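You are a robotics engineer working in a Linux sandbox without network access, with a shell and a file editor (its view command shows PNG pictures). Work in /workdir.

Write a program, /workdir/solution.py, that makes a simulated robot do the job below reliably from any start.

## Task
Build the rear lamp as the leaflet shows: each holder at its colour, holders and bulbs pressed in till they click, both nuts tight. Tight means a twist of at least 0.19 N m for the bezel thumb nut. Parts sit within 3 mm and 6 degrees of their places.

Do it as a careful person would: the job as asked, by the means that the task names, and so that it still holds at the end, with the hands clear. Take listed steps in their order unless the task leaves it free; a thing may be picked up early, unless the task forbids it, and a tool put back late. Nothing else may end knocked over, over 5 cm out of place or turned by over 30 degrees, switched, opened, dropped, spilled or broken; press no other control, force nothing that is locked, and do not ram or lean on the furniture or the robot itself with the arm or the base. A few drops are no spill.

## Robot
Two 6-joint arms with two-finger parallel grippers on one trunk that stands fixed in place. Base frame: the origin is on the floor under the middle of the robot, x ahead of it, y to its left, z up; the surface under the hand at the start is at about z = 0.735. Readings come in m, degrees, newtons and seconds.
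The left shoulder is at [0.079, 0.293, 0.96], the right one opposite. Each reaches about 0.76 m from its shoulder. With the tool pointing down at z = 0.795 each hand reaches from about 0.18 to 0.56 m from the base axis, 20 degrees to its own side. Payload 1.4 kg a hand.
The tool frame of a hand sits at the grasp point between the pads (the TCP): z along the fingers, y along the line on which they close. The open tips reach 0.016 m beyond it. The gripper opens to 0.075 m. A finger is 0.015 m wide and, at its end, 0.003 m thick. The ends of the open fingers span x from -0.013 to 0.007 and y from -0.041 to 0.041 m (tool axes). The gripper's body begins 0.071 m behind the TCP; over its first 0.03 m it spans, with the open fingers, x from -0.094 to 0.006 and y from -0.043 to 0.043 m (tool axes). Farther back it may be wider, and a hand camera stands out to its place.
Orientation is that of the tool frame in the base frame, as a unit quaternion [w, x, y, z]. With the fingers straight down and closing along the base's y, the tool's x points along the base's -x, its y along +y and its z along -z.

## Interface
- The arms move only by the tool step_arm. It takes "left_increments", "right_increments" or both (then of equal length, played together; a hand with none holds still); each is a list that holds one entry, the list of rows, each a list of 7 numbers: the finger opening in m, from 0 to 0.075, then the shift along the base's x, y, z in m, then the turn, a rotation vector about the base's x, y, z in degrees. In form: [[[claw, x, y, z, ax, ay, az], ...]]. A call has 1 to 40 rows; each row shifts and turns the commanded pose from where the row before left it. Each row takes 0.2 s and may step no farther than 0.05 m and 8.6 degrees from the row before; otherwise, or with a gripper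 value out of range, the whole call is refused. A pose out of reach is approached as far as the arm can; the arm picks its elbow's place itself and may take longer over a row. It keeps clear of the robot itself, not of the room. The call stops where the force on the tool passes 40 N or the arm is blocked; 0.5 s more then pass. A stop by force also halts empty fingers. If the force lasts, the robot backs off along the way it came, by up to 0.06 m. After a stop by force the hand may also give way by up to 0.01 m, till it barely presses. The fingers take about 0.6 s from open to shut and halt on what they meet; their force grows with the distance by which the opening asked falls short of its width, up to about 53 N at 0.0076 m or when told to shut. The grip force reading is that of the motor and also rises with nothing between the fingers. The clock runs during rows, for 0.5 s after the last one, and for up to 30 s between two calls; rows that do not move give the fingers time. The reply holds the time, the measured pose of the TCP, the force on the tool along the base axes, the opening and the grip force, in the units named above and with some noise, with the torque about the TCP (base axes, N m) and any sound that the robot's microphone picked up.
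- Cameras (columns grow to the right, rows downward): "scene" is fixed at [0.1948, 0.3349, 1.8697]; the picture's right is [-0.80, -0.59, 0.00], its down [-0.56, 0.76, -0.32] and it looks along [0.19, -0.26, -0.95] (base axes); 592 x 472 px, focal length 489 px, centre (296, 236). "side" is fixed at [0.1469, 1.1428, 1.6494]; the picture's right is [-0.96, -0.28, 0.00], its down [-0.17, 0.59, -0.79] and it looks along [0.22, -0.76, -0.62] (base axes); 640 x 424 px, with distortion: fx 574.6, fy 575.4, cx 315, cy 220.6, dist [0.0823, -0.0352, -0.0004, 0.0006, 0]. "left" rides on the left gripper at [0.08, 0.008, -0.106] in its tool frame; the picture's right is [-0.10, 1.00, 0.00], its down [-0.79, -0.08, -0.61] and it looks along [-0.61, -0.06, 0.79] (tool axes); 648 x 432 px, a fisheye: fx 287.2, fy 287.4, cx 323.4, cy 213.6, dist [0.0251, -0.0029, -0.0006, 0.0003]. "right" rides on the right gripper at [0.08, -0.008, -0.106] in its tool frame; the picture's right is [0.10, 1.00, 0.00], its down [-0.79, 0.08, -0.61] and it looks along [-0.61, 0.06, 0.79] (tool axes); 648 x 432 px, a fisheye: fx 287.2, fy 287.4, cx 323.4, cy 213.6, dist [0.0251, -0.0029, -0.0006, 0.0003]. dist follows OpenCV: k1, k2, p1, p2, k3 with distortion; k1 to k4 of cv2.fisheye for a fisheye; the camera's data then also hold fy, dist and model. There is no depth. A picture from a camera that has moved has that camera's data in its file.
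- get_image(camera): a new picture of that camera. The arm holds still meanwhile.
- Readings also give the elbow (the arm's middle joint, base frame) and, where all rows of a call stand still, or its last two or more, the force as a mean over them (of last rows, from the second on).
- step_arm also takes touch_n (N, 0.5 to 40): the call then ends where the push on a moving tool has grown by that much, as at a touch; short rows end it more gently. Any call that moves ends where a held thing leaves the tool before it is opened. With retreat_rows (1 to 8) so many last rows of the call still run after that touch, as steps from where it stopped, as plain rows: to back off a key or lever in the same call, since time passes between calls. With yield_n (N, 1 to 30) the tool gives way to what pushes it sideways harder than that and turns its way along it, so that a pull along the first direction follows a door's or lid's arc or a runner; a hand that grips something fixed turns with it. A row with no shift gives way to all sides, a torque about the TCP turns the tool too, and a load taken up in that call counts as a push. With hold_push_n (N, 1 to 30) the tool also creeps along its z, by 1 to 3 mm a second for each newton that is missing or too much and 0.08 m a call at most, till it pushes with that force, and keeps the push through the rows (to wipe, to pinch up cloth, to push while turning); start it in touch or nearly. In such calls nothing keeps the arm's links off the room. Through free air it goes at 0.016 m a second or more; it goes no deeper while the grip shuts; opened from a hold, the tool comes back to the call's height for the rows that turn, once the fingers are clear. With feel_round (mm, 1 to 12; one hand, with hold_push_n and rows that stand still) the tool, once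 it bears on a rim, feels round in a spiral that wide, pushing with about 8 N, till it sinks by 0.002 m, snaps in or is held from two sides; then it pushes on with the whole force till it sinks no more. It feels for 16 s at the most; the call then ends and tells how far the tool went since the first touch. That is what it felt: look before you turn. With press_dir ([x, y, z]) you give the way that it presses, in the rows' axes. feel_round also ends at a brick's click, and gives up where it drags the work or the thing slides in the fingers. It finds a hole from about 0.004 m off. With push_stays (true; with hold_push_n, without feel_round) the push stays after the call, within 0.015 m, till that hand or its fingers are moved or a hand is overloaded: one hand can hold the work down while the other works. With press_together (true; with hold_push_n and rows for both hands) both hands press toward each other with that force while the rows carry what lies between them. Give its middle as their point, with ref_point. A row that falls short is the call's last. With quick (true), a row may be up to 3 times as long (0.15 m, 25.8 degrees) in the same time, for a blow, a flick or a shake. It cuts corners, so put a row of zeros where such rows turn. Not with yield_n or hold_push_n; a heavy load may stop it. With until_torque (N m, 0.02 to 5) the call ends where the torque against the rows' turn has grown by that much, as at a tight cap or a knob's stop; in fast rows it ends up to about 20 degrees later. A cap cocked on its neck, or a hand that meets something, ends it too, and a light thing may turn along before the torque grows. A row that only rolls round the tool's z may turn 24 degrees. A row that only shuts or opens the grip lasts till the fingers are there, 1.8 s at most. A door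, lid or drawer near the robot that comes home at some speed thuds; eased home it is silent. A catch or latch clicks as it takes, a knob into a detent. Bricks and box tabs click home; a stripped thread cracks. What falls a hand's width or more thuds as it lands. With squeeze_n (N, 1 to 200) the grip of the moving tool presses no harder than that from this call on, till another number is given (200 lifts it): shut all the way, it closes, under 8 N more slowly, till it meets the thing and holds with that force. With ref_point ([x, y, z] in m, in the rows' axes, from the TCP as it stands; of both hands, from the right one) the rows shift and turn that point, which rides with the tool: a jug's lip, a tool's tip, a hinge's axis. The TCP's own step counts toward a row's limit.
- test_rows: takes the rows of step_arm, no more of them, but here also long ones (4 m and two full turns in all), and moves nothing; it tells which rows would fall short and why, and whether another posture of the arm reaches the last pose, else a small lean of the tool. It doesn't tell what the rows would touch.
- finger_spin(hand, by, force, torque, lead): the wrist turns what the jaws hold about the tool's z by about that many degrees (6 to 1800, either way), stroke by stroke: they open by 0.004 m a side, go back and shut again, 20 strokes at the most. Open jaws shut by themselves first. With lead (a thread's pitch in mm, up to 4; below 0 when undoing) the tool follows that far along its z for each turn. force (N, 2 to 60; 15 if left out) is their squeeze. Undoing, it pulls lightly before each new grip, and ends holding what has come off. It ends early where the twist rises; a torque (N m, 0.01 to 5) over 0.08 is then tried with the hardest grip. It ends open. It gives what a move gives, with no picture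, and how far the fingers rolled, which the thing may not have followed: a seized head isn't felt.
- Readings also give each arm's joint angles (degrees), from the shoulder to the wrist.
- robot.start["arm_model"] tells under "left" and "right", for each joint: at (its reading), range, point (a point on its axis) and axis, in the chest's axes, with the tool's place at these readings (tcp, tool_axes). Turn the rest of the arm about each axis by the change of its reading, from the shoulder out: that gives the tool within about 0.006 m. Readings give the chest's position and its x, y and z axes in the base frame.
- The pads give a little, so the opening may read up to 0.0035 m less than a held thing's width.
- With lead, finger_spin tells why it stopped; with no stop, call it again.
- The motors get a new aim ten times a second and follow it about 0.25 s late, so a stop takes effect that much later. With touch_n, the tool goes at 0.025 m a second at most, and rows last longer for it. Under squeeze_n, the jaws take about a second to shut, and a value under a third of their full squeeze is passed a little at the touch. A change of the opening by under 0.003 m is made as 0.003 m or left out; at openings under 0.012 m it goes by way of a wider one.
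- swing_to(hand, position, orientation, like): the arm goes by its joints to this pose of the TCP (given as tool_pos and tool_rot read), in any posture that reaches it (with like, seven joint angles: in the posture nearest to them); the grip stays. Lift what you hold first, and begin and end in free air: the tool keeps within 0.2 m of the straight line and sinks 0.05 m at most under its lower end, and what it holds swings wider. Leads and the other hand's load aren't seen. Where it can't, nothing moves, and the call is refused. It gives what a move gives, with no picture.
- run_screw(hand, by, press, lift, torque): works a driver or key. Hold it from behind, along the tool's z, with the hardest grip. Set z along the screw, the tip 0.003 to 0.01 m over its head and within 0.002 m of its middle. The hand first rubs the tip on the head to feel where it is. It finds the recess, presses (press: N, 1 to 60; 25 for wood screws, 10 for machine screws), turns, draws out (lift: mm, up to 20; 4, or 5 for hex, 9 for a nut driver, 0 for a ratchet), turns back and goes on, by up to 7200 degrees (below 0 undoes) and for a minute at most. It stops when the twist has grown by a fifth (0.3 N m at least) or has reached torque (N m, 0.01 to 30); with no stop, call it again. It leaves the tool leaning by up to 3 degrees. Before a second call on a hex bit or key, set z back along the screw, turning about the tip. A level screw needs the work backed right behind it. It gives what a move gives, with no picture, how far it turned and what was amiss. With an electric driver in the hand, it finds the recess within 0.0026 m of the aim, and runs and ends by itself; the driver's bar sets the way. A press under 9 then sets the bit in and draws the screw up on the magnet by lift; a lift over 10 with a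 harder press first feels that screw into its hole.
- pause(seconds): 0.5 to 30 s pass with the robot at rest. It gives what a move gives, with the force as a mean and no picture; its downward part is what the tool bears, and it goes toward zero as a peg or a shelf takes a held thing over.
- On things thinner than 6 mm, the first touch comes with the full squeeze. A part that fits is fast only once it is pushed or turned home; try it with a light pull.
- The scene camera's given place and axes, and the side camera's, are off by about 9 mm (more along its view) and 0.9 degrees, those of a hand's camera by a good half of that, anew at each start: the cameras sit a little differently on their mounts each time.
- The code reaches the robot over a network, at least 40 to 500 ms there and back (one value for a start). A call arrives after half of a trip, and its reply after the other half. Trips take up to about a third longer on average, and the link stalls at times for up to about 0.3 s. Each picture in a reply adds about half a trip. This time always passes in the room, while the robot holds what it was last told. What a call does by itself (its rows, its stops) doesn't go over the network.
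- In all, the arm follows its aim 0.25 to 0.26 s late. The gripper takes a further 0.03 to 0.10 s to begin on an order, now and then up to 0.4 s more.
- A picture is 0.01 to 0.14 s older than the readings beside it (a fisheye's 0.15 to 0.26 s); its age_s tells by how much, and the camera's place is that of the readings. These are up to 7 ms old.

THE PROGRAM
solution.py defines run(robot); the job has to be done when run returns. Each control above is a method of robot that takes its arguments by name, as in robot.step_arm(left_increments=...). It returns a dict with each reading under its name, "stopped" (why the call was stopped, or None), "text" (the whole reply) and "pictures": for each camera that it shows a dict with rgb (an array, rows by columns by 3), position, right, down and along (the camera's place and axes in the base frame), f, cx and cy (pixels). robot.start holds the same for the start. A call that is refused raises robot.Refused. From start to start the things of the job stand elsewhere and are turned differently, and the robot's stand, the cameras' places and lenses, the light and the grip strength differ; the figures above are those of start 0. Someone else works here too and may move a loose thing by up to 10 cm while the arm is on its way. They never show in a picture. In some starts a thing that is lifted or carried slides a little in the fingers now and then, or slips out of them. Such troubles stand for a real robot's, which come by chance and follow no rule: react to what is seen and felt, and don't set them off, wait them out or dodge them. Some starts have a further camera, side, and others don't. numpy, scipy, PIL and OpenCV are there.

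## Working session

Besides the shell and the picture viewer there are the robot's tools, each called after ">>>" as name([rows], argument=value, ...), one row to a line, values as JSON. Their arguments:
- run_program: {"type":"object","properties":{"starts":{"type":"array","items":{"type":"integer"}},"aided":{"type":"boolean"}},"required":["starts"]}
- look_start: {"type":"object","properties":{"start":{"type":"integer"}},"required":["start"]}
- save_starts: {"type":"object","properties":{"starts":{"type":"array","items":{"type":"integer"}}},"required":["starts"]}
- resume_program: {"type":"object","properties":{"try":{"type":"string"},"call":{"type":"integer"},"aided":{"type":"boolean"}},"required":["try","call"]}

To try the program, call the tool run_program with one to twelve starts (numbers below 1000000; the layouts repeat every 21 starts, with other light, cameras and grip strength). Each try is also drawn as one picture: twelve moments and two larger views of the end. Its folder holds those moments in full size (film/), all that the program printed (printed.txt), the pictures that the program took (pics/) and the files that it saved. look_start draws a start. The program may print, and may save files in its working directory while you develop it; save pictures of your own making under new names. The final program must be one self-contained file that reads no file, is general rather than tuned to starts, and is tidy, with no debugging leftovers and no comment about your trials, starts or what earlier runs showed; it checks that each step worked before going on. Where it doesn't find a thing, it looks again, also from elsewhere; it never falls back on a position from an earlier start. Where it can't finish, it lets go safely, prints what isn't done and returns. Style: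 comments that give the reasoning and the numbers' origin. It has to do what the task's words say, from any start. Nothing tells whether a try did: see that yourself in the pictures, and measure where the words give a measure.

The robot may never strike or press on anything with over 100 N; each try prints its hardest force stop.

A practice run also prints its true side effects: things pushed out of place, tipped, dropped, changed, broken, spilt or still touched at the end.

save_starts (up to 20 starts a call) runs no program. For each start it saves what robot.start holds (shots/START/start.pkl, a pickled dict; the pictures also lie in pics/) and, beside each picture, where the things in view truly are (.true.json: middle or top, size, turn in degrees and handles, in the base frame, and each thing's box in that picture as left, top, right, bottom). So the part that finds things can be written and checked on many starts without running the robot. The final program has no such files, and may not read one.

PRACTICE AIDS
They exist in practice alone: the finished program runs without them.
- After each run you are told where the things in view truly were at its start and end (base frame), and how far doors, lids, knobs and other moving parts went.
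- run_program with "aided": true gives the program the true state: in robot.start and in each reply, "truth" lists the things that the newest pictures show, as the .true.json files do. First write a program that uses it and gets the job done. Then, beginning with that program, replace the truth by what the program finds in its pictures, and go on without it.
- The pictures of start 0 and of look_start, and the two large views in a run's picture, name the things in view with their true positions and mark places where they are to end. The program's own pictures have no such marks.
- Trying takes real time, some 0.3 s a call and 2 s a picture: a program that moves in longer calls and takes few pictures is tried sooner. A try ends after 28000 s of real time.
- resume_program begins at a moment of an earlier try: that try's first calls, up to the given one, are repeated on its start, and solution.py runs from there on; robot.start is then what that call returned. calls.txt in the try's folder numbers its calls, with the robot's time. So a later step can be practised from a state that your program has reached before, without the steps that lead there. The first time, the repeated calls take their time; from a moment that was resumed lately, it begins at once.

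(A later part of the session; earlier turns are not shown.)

```bash
cd /workdir && ls && wc -l src/* && cat src/p1_arm* src/p2_view*
```

```text
dev
pics
runs
shots
solution.py
src
start0
tmp
   240 src/p1_arm.py
   229 src/p2_view.py
   266 src/p3_shape.py
   142 src/p4_parts.py
   115 src/p5_find.py
   248 src/p5b_parts.py
   135 src/p6_rig.py
   291 src/p7_plan.py
   171 src/p8_eyes.py
   433 src/p9_job.py
  2270 total
import cv2
import numpy as np
from scipy import ndimage
from scipy.spatial.transform import Rotation
import sys; sys.path.insert(0, "/workdir/dev"); import dbg; from dbg import log, snap, s6   #D

MM = 0.001
DEG = np.pi / 180
EX, EY, EZ = np.eye(3)
TABLE = 0.735                       # height of the work top (task sheet)
HANDS = ("left", "right")
SIDE = {"left": 1.0, "right": -1.0}


class Trouble(Exception):
    """A step did not work; the caller looks again and retries, or gives up."""


class NoWay(Trouble):
    """No clear way was found for a move, so nothing has moved."""


class Missing(Trouble):
    """A thing was not found anywhere on the table."""


# ----------------------------------------------------------------------------------------------
# Geometry
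# ----------------------------------------------------------------------------------------------

def unit(v):
    v = np.asarray(v, float)
    return v / (np.linalg.norm(v, axis=-1, keepdims=True) + 1e-12)


def turn(axis, angle):
    """Rotation matrices about the x (0), y (1) or z (2) axis, for an array of angles."""
    angle = np.asarray(angle, float)
    R = np.zeros(angle.shape + (3, 3))
    i, j = (axis + 1) % 3, (axis + 2) % 3
    R[..., axis, axis] = 1
    R[..., i, i] = R[..., j, j] = np.cos(angle)
    R[..., j, i] = np.sin(angle)
    R[..., i, j] = -np.sin(angle)
    return R


def expm(v):
    return Rotation.from_rotvec(v).as_matrix()


def logm(R):
    return Rotation.from_matrix(R).as_rotvec()


def swing(a, b):
    """The shortest rotation that takes direction a to direction b."""
    axis = np.cross(a, b)
    if np.linalg.norm(axis) < 1e-9:
        axis = np.cross(a, EX if abs(a[0]) < 0.9 else EY)
    return expm(unit(axis) * angle_between(a, b))


def angle_between(a, b):
    return np.arctan2(np.linalg.norm(np.cross(a, b), axis=-1), np.sum(np.multiply(a, b), -1))


def wrap(angle):
    return (angle + np.pi) % (2 * np.pi) - np.pi


class Pose:
    """A rigid frame, or an array of them: origin p and axes as the columns of R."""

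    def __init__(self, p=(0, 0, 0), R=np.eye(3)):
        self.p, self.R = np.array(p, float), np.array(R, float)

    def __matmul__(self, other):
        return Pose(self.p + (self.R @ other.p[..., None])[..., 0], self.R @ other.R)

    def __getitem__(self, index):
        return Pose(self.p[index], self.R[index])

    def inv(self):
        Rt = np.swapaxes(self.R, -1, -2)
        return Pose(-(Rt @ self.p[..., None])[..., 0], Rt)

    def out(self, points):
        """Points of this frame, in the outer frame."""
        points = np.asarray(points, float) @ np.swapaxes(self.R, -1, -2)
        return points + (self.p if self.p.ndim == 1 else self.p[:, None])

    def into(self, points):
        return (np.asarray(points, float) - self.p) @ self.R

    def shifted(self, shift):
        return Pose(self.p + shift, self.R)

    def nudged(self, step):
        """Shifted by step[:3] and turned about its origin by step[3:], in outer axes."""
        return Pose(self.p + step[:3], expm(step[3:]) @ self.R)

    def minus(self, other):
        return np.r_[self.p - other.p, logm(self.R @ other.R.T)]

    @property
    def axis(self):
        return self.R[..., 2]

    @property
    def yaw(self):
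        return np.arctan2(self.R[..., 1, 0], self.R[..., 0, 0])


def flat(x, y, z, yaw=0.0):
    return Pose([x, y, z], turn(2, yaw))


def grid(*axes):
    """Every combination of the given values, one to a row."""
    return np.stack(np.meshgrid(*axes, indexing="ij"), -1).reshape(-1, len(axes))


def span(half, step):
    n = int(round(half / step))
    return np.arange(-n, n + 1) * step


# ----------------------------------------------------------------------------------------------
# Arm: link lengths and ranges are those of robot.start["arm_model"], turned back to a square
# posture. Both arms use the same signs here: yaw, three pitches, side swing, roll.
# ----------------------------------------------------------------------------------------------

SHOULDER_OUT, UPPER, FORE, FORE_SET, WRIST, HAND, CRANK = 0.02, 0.264, 0.245, 0.06, 0.074, 0.1663, 0.044
FORE_LENGTH, FORE_BEND = np.hypot(FORE, FORE_SET), np.arctan2(FORE_SET, FORE)
JOINT_LOW = np.array([-148, -88, 22, -88, -88, -118]) * DEG    # elbow: stay 8 degrees off straight
JOINT_HIGH = np.array([148, 118, 175, 88, 88, 118]) * DEG
DOWN = np.diag([-1.0, 1.0, -1.0])


def lean(heading, tilt):
    """Tool axes with a level closing line. The camera faces `heading`; a positive tilt swings
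    the fingers that way and the camera down."""
    return turn(2, heading) @ turn(1, -np.asarray(tilt, float)) @ DOWN


class Arm:
    """Kinematics of one arm, and the map between what its motors read and where it truly is."""

    # Unknowns of the calibration: six joint zeros, shift and tilt of the shoulder, and the sag
    # of joints 2 to 5 (rad per N m of gravity torque).
    ERROR_MEAN = np.r_[0, 0.5, np.zeros(8), -1.0, 0.05, 0.04, 0.25, 0.27] * DEG
    ERROR_SD = np.r_[np.array([1, 1, 1, 3, 3, 2]) * DEG, [8 * MM] * 3, [0.7 * DEG] * 2,
                     np.array([0.04, 0.04, 0.2, 0.15]) * DEG]
    PLAY = np.array([0, 0, 0, 0.12, 0.12, 0]) * DEG     # gear play, taken up by the hand's weight

    def __init__(self, hand):
        self.hand = hand
        self.base = np.array([0.06, 0.3 * SIDE[hand], 0.96])
        self.error = self.ERROR_MEAN.copy()
        self.table_tint = np.zeros(2)           # the table's colour to this arm's camera

    def chain(self, q):
        """Tool pose, and a point and the direction of each joint axis."""
        q = np.asarray(q, float)
        R1 = turn(2, q[..., 0])
        R2 = R1 @ turn(1, q[..., 1])
        R3 = R2 @ turn(1, q[..., 2] - np.pi / 2)
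        R4 = R3 @ turn(1, q[..., 3] - np.pi / 2)
        R5 = R4 @ turn(0, q[..., 4])
        R = R5 @ turn(2, q[..., 5]) @ DOWN
        shoulder = self.base + R1[..., 0] * SHOULDER_OUT
        elbow = shoulder + R2[..., 2] * UPPER
        wrist = elbow + R3[..., 0] * FORE + R3[..., 2] * FORE_SET
        cross = wrist - R4[..., 2] * WRIST
        tcp = cross + R[..., 0] * CRANK + R[..., 2] * HAND
        points = np.stack([self.base + 0 * tcp, shoulder, elbow, wrist, cross, cross], -2)
        axes = np.stack([R1[..., 2], R1[..., 1], R1[..., 1], R1[..., 1], R4[..., 0], R5[..., 2]], -2)
        return Pose(tcp, R), points, axes

    def forward(self, q):
        return self.chain(q)[0]

    def inverse(self, pose):
        """Joint angles for a tool pose. The last two axes cross in the arm's upright plane,
        which gives the first joint; the rest is a plane two-link problem."""
        w = pose.p - pose.R[..., 0] * CRANK - pose.R[..., 2] * HAND - self.base
        yaw = np.arctan2(w[..., 1], w[..., 0])
        M = turn(2, -yaw) @ pose.R @ DOWN
        pitch = np.arctan2(M[..., 0, 2], M[..., 2, 2])
        r = np.hypot(w[..., 0], w[..., 1]) - SHOULDER_OUT + WRIST * np.sin(pitch)
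        z = w[..., 2] + WRIST * np.cos(pitch)
        bend = np.arccos(np.clip((r * r + z * z - UPPER ** 2 - FORE_LENGTH ** 2) / (2 * UPPER * FORE_LENGTH), -1, 1))
        lift = np.arctan2(r, z) - np.arctan2(FORE_LENGTH * np.sin(bend), UPPER + FORE_LENGTH * np.cos(bend))
        elbow = bend + FORE_BEND
        return np.stack([yaw, lift, elbow, pitch + np.pi - lift - elbow,
                         -np.arcsin(np.clip(M[..., 1, 2], -1, 1)), np.arctan2(M[..., 1, 0], M[..., 1, 1])], -1)

    def gravity(self, q):
        """Rough gravity torques (N m); only their shape matters, the calibration scales them."""
        tool, points, axes = self.chain(q)
        middles = [(points[..., j, :] + points[..., j + 1, :]) / 2 for j in (1, 2, 3)]
        middles += [points[..., 4, :] + tool.axis * 0.02, points[..., 4, :] + tool.axis * 0.09 + tool.R[..., 0] * 0.01]
        torque = np.zeros(np.shape(q))
        for link, (middle, kg) in enumerate(zip(middles, (1.2, 0.9, 0.45, 0.4, 0.55)), 1):
            moment = np.cross(middle[..., None, :] - points, -9.81 * kg * EZ)
            torque[..., :link + 1] += np.sum(moment * axes, -1)[..., :link + 1]
        return torque

    def bend(self, q, error):
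        torque = self.gravity(q)
        return error[:6] + np.r_[0, error[11:15], 0] * torque + self.PLAY * np.tanh(torque / 0.05)

    def stand(self, error):
        R = expm(np.r_[error[9:11], 0])
        return Pose(self.base + error[6:9] - R @ self.base, R)

    def true_pose(self, q, error=None):
        """Where the tool is when the motors read q."""
        error = self.error if error is None else error
        return self.stand(error) @ self.forward(q + self.bend(q, error))

    def joints_for(self, pose):
        """The motor readings at which the tool truly is at this pose."""
        q = self.inverse(self.stand(self.error).inv() @ pose)
        return q - self.bend(q - self.error[:6], self.error)

    def slack(self, pose):
        """Angle left to the nearest joint limit at this pose; negative when out of reach."""
        q = self.joints_for(pose)
        straight = q[..., 2] + self.error[2] < JOINT_LOW[2]
        return np.where(straight, -1.0, np.minimum(q - JOINT_LOW, JOINT_HIGH - q).min(-1))

    def bearing(self, point):
        return np.arctan2(point[..., 1] - self.base[1], point[..., 0] - self.base[0])

    def distance(self, point):
        return np.linalg.norm((point - self.base)[..., :2], axis=-1)


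# ----------------------------------------------------------------------------------------------
# Hand-camera pictures
# ----------------------------------------------------------------------------------------------

# Corners of a finger in the tool frame, y counted from its pad, measured from hand-camera
# pictures at several openings: tip inside, tip outside, knee, shoulder, heel of the tip, and a
# point far up the sloping back edge.
FINGER = np.array([[6.02, 0, 15.3], [6.66, 2.63, 15.5], [6.67, 7.49, -11.8], [6.65, 24.77, -53.2],
                   [-6.74, -0.26, 13.7], [-54.55, 2.43, -41.2]]) * MM
FINGER_EDGES = ((0, 1, 2), (1, 2, 8), (2, 3, 12), (0, 4, 3), (4, 5, 16))     # from, to, samples
# The camera's place on the tool as the robot reckons it (from its own readings).
RECKONED_MOUNT = {"left": Pose([0.07946, 0.00917, -0.10595], expm([-0.4970, -0.5474, 1.6011])),
                  "right": Pose([0.07939, -0.00734, -0.10680], expm([-0.5340, -0.4838, 1.4151]))}


GAMMA = 2.2


def sample(image, uv, how=cv2.INTER_LINEAR):
    """Image values at an array of pixel positions."""
    shape, n = uv.shape[:-1], uv[..., 0].size
    rows = -(-max(n, 1) // 1024)                  # cv2.remap takes only so many rows and columns
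    where = np.zeros((rows * 1024, 2), np.float32)
    where[:n] = uv.reshape(-1, 2)
    values = cv2.remap(image, where.reshape(rows, 1024, 2), None, how, borderMode=cv2.BORDER_REPLICATE)
    return values.reshape(rows * 1024, -1)[:n].reshape(shape + image.shape[2:])


def brightest(rgb):
    return np.maximum(np.maximum(rgb[..., 0], rgb[..., 1]), rgb[..., 2])


def tint(rgb):
    """Colour without brightness: the logarithms of red and of blue against green."""
    log = np.log(rgb + 0.02)
    return np.stack([log[..., 0] - log[..., 1], log[..., 2] - log[..., 1]], -1)


class View:
    """One fisheye picture with the poses of its camera and of the tool that carries it."""

    def __init__(self, picture, arm, mount, opening):
        self.arm, self.mount, self.opening = arm, mount, opening
        self.rgb = picture["rgb"]
        self.focal = np.array([picture["f"], picture.get("fy", picture["f"])])
        self.centre = np.array([picture["cx"], picture["cy"]])
        self.dist = np.array(picture["dist"], float)
        u, _, vt = np.linalg.svd(np.array([picture["right"], picture["down"], picture["along"]], float).T)
        self.q = arm.inverse(Pose(picture["position"], u @ vt) @ RECKONED_MOUNT[arm.hand].inv())
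        self.cache = {}
        self.put(self.reckoned())

    def reckoned(self, change=0.0):
        """The tool's pose by the arm's error model."""
        return self.arm.true_pose(self.q, self.arm.error + change)

    def put(self, tool):
        self.tool, self.camera = tool, tool @ self.mount

    def pixel(self, local):
        """Pixels of points given in the camera's own frame (OpenCV's fisheye model)."""
        r = np.hypot(local[..., 0], local[..., 1]) + 1e-12
        angle = np.arctan2(r, local[..., 2])
        bent = angle * (1 + angle ** 2 * np.polyval(self.dist[::-1], angle ** 2))
        return local[..., :2] * (bent / r)[..., None] * self.focal + self.centre

    def project(self, points):
        return self.pixel(self.camera.into(points))

    def ray(self, uv):
        d = (uv - self.centre) / self.focal
        angle = bent = np.linalg.norm(d, axis=-1) + 1e-12
        for _ in range(5):
            angle = bent / (1 + angle ** 2 * np.polyval(self.dist[::-1], angle ** 2))
        return np.concatenate([d * (np.sin(angle) / bent)[..., None], np.cos(angle)[..., None]], -1) @ self.camera.R.T

    def on_level(self, uv, z):
        d = self.ray(uv)
        return self.camera.p + d * ((z - self.camera.p[2]) / np.minimum(d[..., 2], -1e-3))[..., None]

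    def in_picture(self, points, border=6):
        uv = self.project(points)
        size = np.array(self.rgb.shape[1::-1])
        disc = np.linalg.norm(uv - self.centre, axis=-1) < 0.485 * size[0] - border      # the lens's round image
        return disc & np.all((uv > border) & (uv < size - 1 - border), -1)

    def behind_hand(self, points, margin=1.5 * MM):
        """Whether the sight line passes the gripper's front face or a finger's inner face."""
        eye = self.mount.p
        d = self.tool.into(points) - eye
        half = self.opening / 2
        with np.errstate(divide="ignore", invalid="ignore"):
            t = (FINGER[1, 0] - eye[0]) / d[..., 0]
            y, z = np.abs(eye[1] + t * d[..., 1]) - half, eye[2] + t * d[..., 2]
            thick = np.interp(-z, [-FINGER[1, 2], -FINGER[2, 2], -FINGER[3, 2], 0.062], [*FINGER[1:4, 1], 0.029])
            finger = (y > -margin) & (y < thick + margin) & (z < FINGER[1, 2] + margin)
            body = (z < -0.057 + margin) & (y + half < np.maximum(0.05, half + 0.032))
            hidden = (t > 0) & (t < 1) & (finger | body)
            t = (np.sign(d[..., 1]) * max(half - margin / 2, 0) - eye[1]) / d[..., 1]
            x, z = eye[0] + t * d[..., 0], eye[2] + t * d[..., 2]
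            back = np.interp(-z, [-FINGER[4, 2], 0.08], [FINGER[4, 0], -0.088])
            hidden |= (t > 0) & (t < 1) & (x < FINGER[1, 0]) & (x > back - margin) & (z < FINGER[1, 2] + margin)
        return hidden

    def sees(self, points, margin=1.5 * MM):
        return self.in_picture(points) & ~self.behind_hand(points, margin)

    def open_pixels(self):
        """Mask of the pixels that show the room, not the hand or the lens's rim."""
        if "open" not in self.cache:
            rows, cols = self.rgb.shape[:2]
            far = self.camera.p + 0.3 * self.ray(grid(np.arange(0, rows, 2) + 0.5, np.arange(0, cols, 2) + 0.5)[:, ::-1])
            self.cache["open"] = np.kron(self.sees(far).reshape(rows // 2, -1), np.ones((2, 2))).astype(np.uint8)
        return self.cache["open"]

    def colours(self):
        """Each pixel's tint and (logarithm of) brightness against the table's, which takes out
        the camera's colour cast and exposure."""
        tints, light = self.tints(), np.log(brightest(self.smooth()) + 0.02)
        table = (np.linalg.norm(tints, axis=-1) < 0.06) & (self.open_pixels() > 0)
        return np.dstack([tints, light - np.median(light[table] if table.sum() > 500 else light)])

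    def tints(self):
        return tint(self.smooth()) - np.float32(self.arm.table_tint)

    def smooth(self):
        return cv2.GaussianBlur(self.rgb.astype(np.float32) / 255, (0, 0), 0.7)

    @property
    def linear(self):
        """The picture in units of light, where blur does not shift an edge."""
        if "linear" not in self.cache:
            self.cache["linear"] = cv2.GaussianBlur((self.rgb.astype(np.float32) / 255) ** GAMMA, (0, 0), 0.7)
        return self.cache["linear"]

    def across(self, points, tangents):
        """Pixels of edge points, and the unit normals of those edges in the picture."""
        uv = self.project(points)
        t = unit(self.project(points + 1e-4 * unit(tangents)) - uv)
        return uv, np.stack([t[:, 1], -t[:, 0]], -1)

    def find_edges(self, uv, normal, reach):
        """Offset (pixels, along the normal) and contrast of the best edge near each point."""
        s = span(reach + 1.5, 0.5)
        side = np.stack([-normal[:, 1], normal[:, 0]], -1)[:, None]
        line = uv[:, None] + s[:, None] * normal[:, None]
        colour = sample(self.linear, np.stack([line - 1.2 * side, line, line + 1.2 * side]), cv2.INTER_CUBIC).mean(0)
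        slope = np.linalg.norm(colour[:, 4:] - colour[:, :-4], axis=-1) / 2
        contrast = slope / (0.1 + GAMMA * brightest(colour[:, 2:-2]))         # the same in sun and shade
        s = s[2:-2]
        peak = (slope[:, 1:-1] >= slope[:, :-2]) & (slope[:, 1:-1] > slope[:, 2:])
        merit = peak * np.sqrt(contrast[:, 1:-1]) * np.exp(-0.5 * (s[1:-1] / (0.6 * reach)) ** 2)
        k, rows = merit.argmax(1) + 1, np.arange(len(uv))
        a, b, c = slope[rows, k - 1], slope[rows, k], slope[rows, k + 1]
        offset = s[k] + np.clip(0.25 * (a - c) / np.minimum(a - 2 * b + c, -1e-9), -0.5, 0.5)
        return offset, contrast[rows, k] * (merit.max(1) > 0)

    def edge_maps(self):
        """For 8 edge directions, how clearly each pixel lies near such an edge (0 to 1)."""
        if "edges" not in self.cache:
            image = cv2.GaussianBlur(self.smooth(), (0, 0), 0.8)
            scale = 8 * (0.15 + brightest(image)[..., None])
            gx, gy = cv2.Sobel(image, -1, 1, 0) / scale, cv2.Sobel(image, -1, 0, 1) / scale
            xx, xy, yy = (cv2.GaussianBlur((a * b) @ np.ones(3, np.float32), (0, 0), 0.8) for a, b in ((gx, gx), (gx, gy), (gy, gy)))
            maps = []
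            for angle in np.arange(8) * np.pi / 8:
                along = (xx - yy) * np.float32(np.cos(2 * angle)) + 2 * xy * np.float32(np.sin(2 * angle))
                clear = np.maximum(along, 0) ** 2 / ((xx + yy + 1e-9) * (xx + yy + 0.03 ** 2))
                maps.append(cv2.GaussianBlur(clear, (0, 0), 0.7))
            self.cache["edges"] = (np.stack(maps) * 255).astype(np.uint8)
        return self.cache["edges"]

    def edge_support(self, uv, normal):
        maps = self.edge_maps()
        way = np.round(np.arctan2(normal[..., 1], normal[..., 0]) * 8 / np.pi).astype(int) % 8
        col = np.clip(uv[..., 0] + 0.5, 0, maps.shape[2] - 1).astype(int)
        row = np.clip(uv[..., 1] + 0.5, 0, maps.shape[1] - 1).astype(int)
        return maps[way, row, col] / np.float32(255)


def finger_outline(opening):
    """Points and tangents of both fingers' outline in the tool frame."""
    points, tangents = [], []
    for a, b, n in FINGER_EDGES[:5 if opening > 0.035 else 3]:      # nearly shut, the back edges are hidden
        points.append(np.linspace(FINGER[a], FINGER[b], n + 2)[1:-1] + EY * opening / 2)
        tangents.append(np.tile(FINGER[b] - FINGER[a], (n, 1)))
    points, tangents, mirror = np.concatenate(points), np.concatenate(tangents), [1, -1, 1]
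    return np.r_[points, points * mirror], np.r_[tangents, tangents * mirror]


def edge_weight(offset, contrast, reach):
    """Faint edges and edges far from the model count less; a clear one is good to 0.4 px."""
    return np.clip(contrast / 0.05, 0, 1) ** 2 / (1 + (offset / (0.25 * reach)) ** 2) ** 2 / 0.4 ** 2


def pose_jacobian(view, points, uv, normal, origin):
    """How edge points move along their normals (pixels) as their body shifts and turns."""
    J = np.stack([np.sum((view.project(points + 1e-6 * e) - uv) * normal, -1) / 1e-6 for e in np.eye(3)], -1)
    return np.c_[J, np.cross(points - origin, J)]


def calibrate_mount(views):
    """The camera's true place on the tool, from the fingers' outline at several openings.
    The task sheet puts it about 5 mm and half a degree off the reckoned one."""
    reckoned = RECKONED_MOUNT[views[0].arm.hand]
    shifts = grid(span(0.018, 0.001), span(0.018, 0.001), span(0.024, 0.002)) @ reckoned.R.T
    support = np.zeros(len(shifts))
    for view in views:
        view.mount = reckoned
        view.put(Pose())
        points, tangents = (a[::2] for a in finger_outline(view.opening))
        support += view.edge_support(view.project(points - shifts[:, None]), view.across(points, tangents)[1]).mean(1)
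    hand = Pose(-shifts[support.argmax()])             # moving the hand is the same as moving the camera back
    centre = Pose(reckoned.p)
    prior = np.r_[[6 * MM] * 3, [0.4 * DEG] * 3] ** -2.0
    for reach in (4, 4, 3, 2, 2, 2):
        H, b, found = np.diag(prior), -prior * (hand @ centre).minus(centre), []
        for view in views:
            points, tangents = finger_outline(view.opening)
            points = hand.out(points)
            uv, normal = view.across(points, tangents)
            offset, contrast = view.find_edges(uv, normal, reach)
            J, w = pose_jacobian(view, points, uv, normal, hand.out(centre.p)), edge_weight(offset, contrast, reach)
            H, b = H + J.T @ (J * w[:, None]), b + J.T @ (w * offset)
            found.append((np.abs(offset) < 0.7) & (contrast > 0.03))
        hand = (hand @ centre).nudged(np.linalg.solve(H, b)) @ centre.inv()
    return hand.inv() @ reckoned, np.concatenate(found).mean()
```

```bash
cd /workdir && cat src/p3_shape* src/p4_parts*
```

```text
# ----------------------------------------------------------------------------------------------
# Shapes: solids give distances (for clearance and for hidden edges), edges are what is fitted
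# to the pictures. They are written in millimetres.
# ----------------------------------------------------------------------------------------------

class Box:
    def __init__(self, xs, ys, zs, R=None):
        limits = np.array([xs, ys, zs], float) * MM
        self.centre, self.half, self.R = limits.mean(1), np.ptp(limits, axis=1) / 2, R

    def distance(self, points):
        points = points if self.R is None else points @ self.R
        x, y, z = (np.abs(points[..., i] - self.centre[i]) - self.half[i] for i in range(3))
        return np.sqrt(sum(np.maximum(d, 0) ** 2 for d in (x, y, z))) + np.minimum(np.maximum(np.maximum(x, y), z), 0)

    def met_by(self, eye, rays):
        eye, rays = (eye, rays) if self.R is None else (eye @ self.R, rays @ self.R)
        ends = (self.centre - eye + np.array([[-1], [1]]) * (self.half + MM))[..., None] / (rays.T + 1e-12)
        return np.maximum(ends.min(0).max(0), 0) < ends.max(0).min(0)


class Rod:
    """An upright cylinder."""

    def __init__(self, radius, zs, x=0, y=0):
        self.centre, self.radius, self.half = np.array([x, y, np.mean(zs)]) * MM, radius * MM, np.ptp(zs) / 2 * MM

    def distance(self, points):
        x, y, z = (points[..., i] - self.centre[i] for i in range(3))
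        r, z = np.sqrt(x * x + y * y) - self.radius, np.abs(z) - self.half
        return np.sqrt(np.maximum(r, 0) ** 2 + np.maximum(z, 0) ** 2) + np.minimum(np.maximum(r, z), 0)


class Turned:
    """A solid of revolution about z, from the (radius, height) corners of its section."""
    CELL, RIM = 0.2 * MM, 60 * MM

    def __init__(self, section):
        self.section = np.array(section, float) * MM
        self.low = self.section[:, 1].min() - self.RIM
        inside = np.zeros((int(np.ptp(self.section[:, 1]) / self.CELL + 2 * self.RIM / self.CELL),
                           int((self.section[:, 0].max() + self.RIM) / self.CELL)), np.uint8)
        cv2.fillPoly(inside, [np.round((self.section - [0, self.low]) / self.CELL).astype(np.int32)], 1)
        self.table = (cv2.distanceTransform(1 - inside, cv2.DIST_L2, cv2.DIST_MASK_PRECISE)
                      - np.maximum(cv2.distanceTransform(inside, cv2.DIST_L2, cv2.DIST_MASK_PRECISE) - 1, 0)) * self.CELL

    def distance(self, points):
        col = np.minimum(np.hypot(points[..., 0], points[..., 1]) / self.CELL + 0.5, self.table.shape[1] - 1)
        row = np.clip((points[..., 2] - self.low) / self.CELL + 0.5, 0, self.table.shape[0] - 1)
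        return self.table[row.astype(int), col.astype(int)]


class Line:
    def __init__(self, a, b, step=4):
        a, b = np.array(a, float), np.array(b, float)
        n = max(2, int(np.linalg.norm(b - a) / step))
        self.points = (a + (np.arange(n)[:, None] + 0.5) / n * (b - a)) * MM
        self.tangents = np.tile(unit(b - a), (n, 1))

    def seen_from(self, eye):
        return self.points, self.tangents


class Circle(Line):
    def __init__(self, radius, z, x=0, y=0):
        R = turn(2, np.linspace(0, 2 * np.pi, int(np.clip(2.5 * radius, 12, 40)), endpoint=False))
        self.points, self.tangents = (R[..., 0] * radius + [x, y, z]) * MM, R[..., 1]


class Wall:
    """The two outlines of a cylinder or cone between two (radius, height) pairs."""

    def __init__(self, a, b, x=0, y=0):
        self.a, self.b, self.centre = np.array(a, float) * MM, np.array(b, float) * MM, np.array([x, y, 0]) * MM
        n = max(3, int(np.linalg.norm(self.b - self.a) / (2 * MM)))
        self.along = (np.arange(n)[:, None] + 1) / (n + 1)

    def seen_from(self, eye):
        eye = eye - self.centre
        (r, z), (dr, dz) = self.a, self.b - self.a
        graze = (r + dr / dz * (eye[2] - z)) / (np.hypot(eye[0], eye[1]) + 1e-9)
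        if abs(graze) > 0.95:                             # seen end-on, it has no outline
            return np.zeros((0, 3)), np.zeros((0, 3))
        points, tangents = [], []
        for side in (1, -1):
            out = turn(2, np.arctan2(eye[1], eye[0]) + side * np.arccos(graze))[:, 0]
            step = out * dr + EZ * dz
            points.append(self.centre + out * r + EZ * z + self.along * step)
            tangents.append(np.tile(side * unit(step), (len(self.along), 1)))
        return np.concatenate(points), np.concatenate(tangents)


class Ball:
    """The outline of a sphere on the z axis, above a given height."""

    def __init__(self, radius, z, above):
        self.radius, self.centre, self.above = radius * MM, EZ * z * MM, above * MM

    def seen_from(self, eye):
        toward, near = unit(eye - self.centre), self.radius / np.linalg.norm(eye - self.centre)
        R = swing(EZ, toward) @ turn(2, np.linspace(0, 2 * np.pi, 36, endpoint=False))
        points = self.centre + self.radius * (toward * near + R[..., 0] * np.sqrt(1 - near ** 2))
        keep = points[:, 2] > self.above
        return points[keep], R[keep, :, 1]


class Bevel:
    """A chamfered top edge: its upper crease shows from outside, its lower one from across the top."""

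    def __init__(self, a, b, z, size):
        self.corner, self.out = np.r_[a, z] * MM, np.cross(unit(np.r_[np.subtract(b, a), 0]), EZ)
        self.near = Line(np.r_[a, z] - size * self.out, np.r_[b, z] - size * self.out, 6)
        self.far = Line(np.r_[a, z - size], np.r_[b, z - size], 6)

    def seen_from(self, eye):
        return (self.near if (eye - self.corner) @ self.out > 0 else self.far).seen_from(eye)


def corners(xs, ys):
    return [(xs[0], ys[0]), (xs[1], ys[0]), (xs[1], ys[1]), (xs[0], ys[1])]


def sides(points):
    return zip(points, points[1:] + points[:1])


def outline(points, z, step=4):
    return [Line([*a, z], [*b, z], step) for a, b in sides(points)]


class Shape:
    def __init__(self, solids, edges, holes=(), grey=False):
        self.solids, self.edges, self.holes, self.grey = solids, edges, holes, grey
        points = np.concatenate([edge.seen_from(np.array([0.3, 0, 0]))[0] for edge in edges])
        self.middle = (points.min(0) + points.max(0)) / 2
        self.radius = np.linalg.norm(points - self.middle, axis=1).max() + 3 * MM
        self.skin = np.r_[points[::3], points[::3] * [1, 1, 0]]      # stands for the shape while it is carried

    def distance(self, points):
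        d = np.array(np.min([solid.distance(points) for solid in self.solids], 0))
        near = d < 3 * MM
        if self.holes and near.any():
            d[near] = np.max([d[near]] + [-hole.distance(points[near]) for hole in self.holes], 0)
        return d

    def seen_from(self, eye):
        """Points and tangents of all edges, hidden or not, and the edge that each belongs to."""
        parts = [edge.seen_from(eye) for edge in self.edges]
        return (np.concatenate([p for p, _ in parts]), np.concatenate([t for _, t in parts]),
                np.repeat(np.arange(len(parts)), [len(p) for p, _ in parts]))


class Body:
    """A shape at a pose. `expect` states what is known of the pose before looking."""
    SIGHT_STEPS = np.r_[np.arange(1, 24), np.arange(24, 90, 3)] * MM

    def __init__(self, shape, pose):
        self.shape, self.pose, self.skin = shape, pose, shape.skin
        self.expect([10 * MM] * 3, [10 * DEG] * 3)

    def expect(self, shift_sd, turn_sd, axes=np.eye(3)):
        both = np.kron(np.eye(2), axes)
        self.guess, self.stiffness = self.pose, both * np.r_[shift_sd, turn_sd] ** -2.0 @ both.T
        return self

    def expect_level(self, shift_sd, yaw_sd):
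        return self.expect([shift_sd, shift_sd, 0.02 * MM], [0.01 * DEG, 0.01 * DEG, yaw_sd])

    @property
    def middle(self):
        return self.pose.out(self.shape.middle)

    def distance(self, points):
        return self.shape.distance(self.pose.into(points))

    def hides(self, points, eye):
        """Whether the sight lines from the points to the eye pass through this body."""
        toward, gap = unit(eye - points), self.middle - points
        nearest = np.clip(np.sum(gap * toward, -1), 0, self.SIGHT_STEPS[-1])[:, None]
        hidden = np.linalg.norm(gap - nearest * toward, axis=-1) < self.shape.radius
        if hidden.any():
            path = points[hidden, None] + self.SIGHT_STEPS[:, None] * toward[hidden, None]
            hidden[hidden] = self.distance(path).min(1) < -0.25 * MM
        return hidden

    def visible_edges(self, view, others=()):
        """Edge points and tangents (own frame) and edge numbers that show in the view."""
        eye = view.camera.p
        local, tangents, number = self.shape.seen_from(self.pose.into(eye))
        points = self.pose.out(local)
        keep = view.sees(points) & (np.linalg.norm(points - eye, axis=1) < FARTHEST)
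        for body in [self, *(other for other in others if other is not self)]:
            if keep.any():
                keep[keep] = ~body.hides(points[keep], eye)
        return local[keep], tangents[keep], number[keep]


FARTHEST = 0.45                 # beyond this a pixel is over 1.5 mm wide, and edges run together
VIEW_SD = np.r_[[1 * MM] * 3, [0.2 * DEG] * 3]        # what the arm's error model leaves unexplained
EDGE_BIAS = 0.3                 # pixels by which blur shifts a whole edge toward its dark side


def edge_sightings(views, bodies, others=()):
    """A function that measures the bodies' edges in the views, for `adjust`."""
    shown = [(view, body, body.visible_edges(view, [*bodies, *others])) for view in views for body in bodies]

    def measure(reach):
        for view, body, (local, tangents, number) in shown:
            if len(local) >= 4:
                points = body.pose.out(local)
                uv, normal = view.across(points, tangents @ body.pose.R.T)
                offset, contrast = view.find_edges(uv, normal, reach)
                yield view, body, points, uv, normal, offset, edge_weight(offset, contrast, reach), number
    return measure


def adjust(views, bodies, measure, reaches, view_sd=VIEW_SD, arms=()):
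    """Least-squares fit of the bodies' poses to what is measured in the views. Each view may
    leave the pose that its arm's model gives by view_sd, and the errors of `arms` are fitted too."""
    slot = {id(x): slice(6 * i, 6 * i + 6) for i, x in enumerate([*views, *bodies])}
    n, k = 6 * len(slot), len(Arm.ERROR_SD)
    slot.update({id(arm): slice(n + k * i, n + k * i + k) for i, arm in enumerate(arms)})
    n += k * len(arms)
    for reach in reaches:
        H, b = np.zeros((n, n)), np.zeros(n)
        priors = [(body, body.stiffness, body.guess.minus(body.pose)) for body in bodies]
        for x, stiffness, off in priors + [(arm, np.diag(Arm.ERROR_SD ** -2.0), Arm.ERROR_MEAN - arm.error) for arm in arms]:
            H[slot[id(x)], slot[id(x)]], b[slot[id(x)]] = stiffness, stiffness @ off
        for view in views:
            A, model = np.zeros((6, n)), view.reckoned()
            A[:, slot[id(view)]] = np.eye(6)
            if view.arm in arms:
                A[:, slot[id(view.arm)]] = np.transpose([model.minus(view.reckoned(d)) for d in 1e-6 * np.eye(k)]) / 1e-6
            A, off = A / view_sd[:, None], model.minus(view.tool) / view_sd
            trust = 1 / (1 + off @ off / 40)
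            H, b = H + trust * A.T @ A, b + trust * A.T @ off
        for view, body, points, uv, normal, offset, weight, number in measure(reach):
            J = pose_jacobian(view, points, uv, normal, body.pose.p)
            J = np.c_[J, -J[:, :3], -np.cross(points - view.tool.p, J[:, :3]), offset]
            sums = (number == np.unique(number)[:, None]) * weight           # each edge's bias is left open
            shared = sums @ J
            M = J.T @ (J * weight[:, None]) - shared.T @ (shared / (sums.sum(1) + EDGE_BIAS ** -2)[:, None])
            where = np.r_[slot[id(body)], slot[id(view)]]
            H[np.ix_(where, where)] += M[:12, :12]
            b[where] += M[:12, 12]
        change = np.linalg.solve(H, b)
        for view in views:
            view.put(view.tool.nudged(change[slot[id(view)]]))
        for body in bodies:
            body.pose = body.pose.nudged(change[slot[id(body)]])
        for arm in arms:
            arm.error = arm.error + change[slot[id(arm)]]


def fit(views, bodies, others=(), reaches=(4, 3, 2), **options):
    for reach in reaches:
        adjust(views, bodies, edge_sightings(views, bodies, others), (reach, reach), **options)


def agreement(views, body, others=()):
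    """Share of the body's visible edge points that have an edge within a pixel, and their number."""
    found = [weight * 0.4 ** 2 * (1 + (offset / 0.625) ** 2) ** 2 * (np.abs(offset) < 1)
             for *_, offset, weight, _ in edge_sightings(views, [body], others)(2.5)]
    return (np.concatenate(found).mean(), sum(map(len, found))) if found else (0.0, 0)


# ----------------------------------------------------------------------------------------------
# The lamp's parts and the furniture of the job. All sizes were measured from hand-camera
# pictures; each frame has its origin on the underside, in the middle.
# ----------------------------------------------------------------------------------------------

SOCKETS = {"orange": -102, "red": -34, "blue": 34, "white": 102}      # along the housing
STUDS = (-162, 162)
DECK, POST_TOP, STUD_TOP = 20, 49, 77
BOARD_TOP = 9
RAILS = ((-52, 20), (0, 23))                                          # across the rack, and top
RACK_HOLES = (-114, -38, 38, 114)

HOUSING = Shape(
    [Box((-180, 180), (-48, 48), (0, DECK - 0.5))]
    + [Rod(r, (DECK - 1, top), x) for x in STUDS for r, top in ((9, POST_TOP), (3, STUD_TOP))],
    [Bevel(a, b, DECK, 1) for a, b in sides(corners((-180, 180), (-48, 48)))]
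    + [Circle(r, DECK, x) for x in SOCKETS.values() for r in (16.9, 9.5)]
    + [line for x in SOCKETS.values() for line in outline(corners((x - 26, x + 26), (-45, -33)), DECK)]
    + [Wall((r, low), (r, top), x) for x in STUDS for r, low, top in ((9, DECK, POST_TOP), (2.9, POST_TOP, STUD_TOP))]
    + [Circle(9, DECK, x) for x in STUDS],
    holes=[Rod(9, (8, 30), x) for x in SOCKETS.values()], grey=True)

BOARD = Shape([Box((-149, 149), (-87.5, 87.5), (0, BOARD_TOP))],
              outline(corners((-149, 149), (-87.5, 87.5)), BOARD_TOP, 6))

RACK = Shape(
    [Box((-149.5, 149.5), (-79.5, 79.5), (0, BOARD_TOP))]
    + [Box((-140, 140), (y - 13.75, y + 13.75), (0, top)) for y, top in RAILS]
    + [Rod(2, (0, 17), x, 46) for x in (-38, 38)],
    outline(corners((-149.5, 149.5), (-79.5, 79.5)), BOARD_TOP, 6)
    + [line for y, top in RAILS for line in outline(corners((-140, 140), (y - 13.75, y + 13.75)), top, 8)]
    + [Circle(8.9, top, x, y) for x in RACK_HOLES for y, top in RAILS],
    holes=[Rod(8.9, (BOARD_TOP, 40), x, y) for x in RACK_HOLES for y, _ in RAILS])

BEZEL = Shape(
    [Box((-132, 132), (-33, 33), (0, 5)), Box((-176, 176), (-14, 14), (0, 5))],
    outline(corners((-132, 132), (-33, 33)), 5, 5)
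    + [Line([side * a, b, 5], [side * c, d, 5]) for side in (-1, 1)
       for a, b, c, d in ((134, -14, 176, -14), (176, -14, 176, 14), (176, 14, 134, 14))]
    + [Circle(26.4, 5, x) for x in SOCKETS.values()] + [Circle(3.75, 5, x) for x in STUDS],
    holes=[Rod(26.4, (-9, 14), x) for x in SOCKETS.values()] + [Rod(3.75, (-9, 14), x) for x in STUDS], grey=True)

BEZEL_LIES = 24                                                       # on its rest, over the table
REST = Shape([Box((-111, 111), (-32, 32), (0, 6))] + [Box((x - 6, x + 6), (-32, 32), (0, BEZEL_LIES)) for x in (-68, 68)],
             outline(corners((-111, 111), (-32, 32)), 6))

LEANING = turn(0, -29 * DEG)                                          # the leaflet, an A3 sheet on an easel
LEAFLET = Shape([Box((-215, 215), (-2, 6), (0, 300), LEANING), Box((-215, 215), (0, 150), (0, 3))],
                [Line([x, 0, 0], LEANING @ [x, 0, 297]) for x in (-215, 215)], grey=True)

HOLDER = Shape(
    [Turned([(0, 0), (7.85, 0), (7.85, 10.2), (11.35, 10.2), (11.35, 30), (8.6, 30), (8.6, 15), (0, 15)])],
    [Circle(7.55, 0.3), Wall((7.85, 0), (7.85, 10.2)), Circle(11.35, 10.2), Wall((11.35, 10.2), (11.35, 30)),
     Circle(11.35, 30), Circle(8.6, 30)])

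GLOBE = [(12.15 * np.cos(a), 34.8 + 12.15 * np.sin(a)) for a in np.linspace(-22, 90, 9) * DEG]
BULB = Shape(
    [Turned([(0, 1.7), (7.45, 1.7), (7.45, 18), *GLOBE])],
    [Circle(7.45, 1.7), Wall((7.45, 1.7), (7.45, 18)), Circle(7.45, 18), Wall((7.4, 20), GLOBE[0]), Ball(12.15, 34.8, GLOBE[0][1])])

CUP = Shape(
    [Turned([(12, 0), (25.2, 0), (25.2, 26), (22.9, 26), (19, 13), (12, 6)])],
    [Circle(25.2, 0.3), Wall((25.2, 0), (25.2, 26)), Circle(25.2, 25.7), Circle(22.9, 26), Circle(12, 6)])

LENS = Shape(
    [Turned([(0, 0), (28.9, 0), (28.9, 8.6), (25.7, 8.6), (25, 37.3), (0, 37.3)])],
    [Circle(28.9, 0), Circle(28.9, 8.6), Wall((28.9, 0), (28.9, 8.6)), Wall((25.7, 8.6), (25.05, 36.2)), Circle(24.45, 37.2)])

NUT = Shape(
    [Turned([(2.8, 0), (7, 0), (7, 6), (12, 6), (12, 17), (2.8, 17)])],
    [Circle(7, 0), Wall((7, 0), (7, 6)), Circle(12, 6), Wall((12, 6), (12, 17)), Circle(12, 17), Circle(2.8, 17)])


def directions(step):
    """Frames whose z axes cover the sphere, about `step` apart."""
    tilts = np.linspace(0, np.pi, int(round(np.pi / step)) + 1)
    pairs = np.concatenate([grid([t], np.linspace(0, 2 * np.pi, max(1, int(2 * np.pi * np.sin(t) / step)), endpoint=False))
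                            for t in tilts])
    return turn(2, pairs[:, 1]) @ turn(1, pairs[:, 0])


class Kind:
    """A kind of round part. It is held by its axis at the first height in `grips` (the others
    serve only to move it to a better place), with the fingertips `bite` beyond that point.
    Going into the lamp it could first touch with its origin at height `entry`, and ends at `seat`.
    `lies` is its axis's tilt when it rests on its side."""

    def __init__(self, name, shape, grips, bite, squeeze, entry, seat, lies):
        self.name, self.shape, self.squeeze, self.lies = name, shape, squeeze, lies * DEG
        self.grips, self.bite, self.entry, self.seat = np.array(grips) * MM, bite * MM, entry * MM, seat * MM
        section = shape.solids[0].section
        self.width, self.length = self.width_at(self.grips[0]), np.ptp(section[:, 1])
        self.middle = EZ * (section[:, 1].min() + self.length / 2)
        rings = [ring for a, b in sides(list(section)) for ring in np.linspace(a, b, int(np.linalg.norm(b - a) / (7 * MM)) + 2)[:-1]]
        self.skin = np.concatenate([turn(2, np.arange(12) * np.pi / 6)[..., 0] * r + EZ * z for r, z in rings if r > 0])
        cells = grid(*[span(0.03, self.width / 7)] * 3) + self.middle
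        heights = self.middle[2] + np.linspace(-0.42, 0.42, 20) * self.length
        width = np.interp(cells[:, 2], heights, [self.width_at(z) for z in heights], 0, 0)
        self.core = self.thinned(cells[np.hypot(cells[:, 0], cells[:, 1]) < 0.425 * width], 32)
        self.outlines = np.array([self.outline(tilt) for tilt in np.linspace(0, np.pi, 37)])

    def width_at(self, height):
        return 2 * float(0.05 - self.shape.distance(np.array([0.05, 0, height])))

    @staticmethod
    def thinned(rows, n):
        return rows[np.linspace(0, len(rows) - 1, n).astype(int)]

    def outline(self, tilt):
        """The edges that show from this angle off the axis, at a usual distance."""
        eye = self.middle + 0.2 * turn(1, tilt)[:, 2]
        points, tangents, _ = self.shape.seen_from(eye)
        return self.thinned(np.c_[points, tangents][~Body(self.shape, Pose()).hides(points, eye)], 56)


# A holder needs the full squeeze for its press; glass and thin walls get about half of it.
KINDS = {kind.name: kind for kind in (
    Kind("holder", HOLDER, grips=(21, 27, 14), bite=6.5, squeeze=200, entry=DECK, seat=10, lies=90),
    Kind("cup", CUP, grips=(17,), bite=7.5, squeeze=25, entry=40, seat=DECK, lies=90),
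    Kind("bulb", BULB, grips=(34.8, 11), bite=7.5, squeeze=30, entry=38.3, seat=24.5, lies=81),
    Kind("lens", LENS, grips=(26,), bite=7.5, squeeze=25, entry=46, seat=40, lies=97),
    Kind("nut", NUT, grips=(11.5,), bite=4.5, squeeze=30, entry=STUD_TOP, seat=54, lies=90))}

# What there is, in the order in which it is looked for: big things first, as they hide small ones.
STOCK = {("lens", "amber"): 1, ("lens", "red"): 2, ("lens", "clear"): 1, ("cup", "grey"): 4,
         **{("holder", colour): 1 for colour in SOCKETS}, ("nut", "brass"): 2, ("bulb", "amber"): 1, ("bulb", "clear"): 3}


class Part(Body):
    def __init__(self, sort, pose):
        self.sort, self.kind = sort, KINDS[sort[0]]
        super().__init__(self.kind.shape, pose)
        self.skin = self.kind.skin

    def crowds(self, other):
        """Whether the two are too near each other to be both there."""
        return np.linalg.norm((self.middle - other.middle)[:2]) < 0.4 * (self.kind.width + other.kind.width)

    def __str__(self):
        return " ".join(self.sort[::-1])
```

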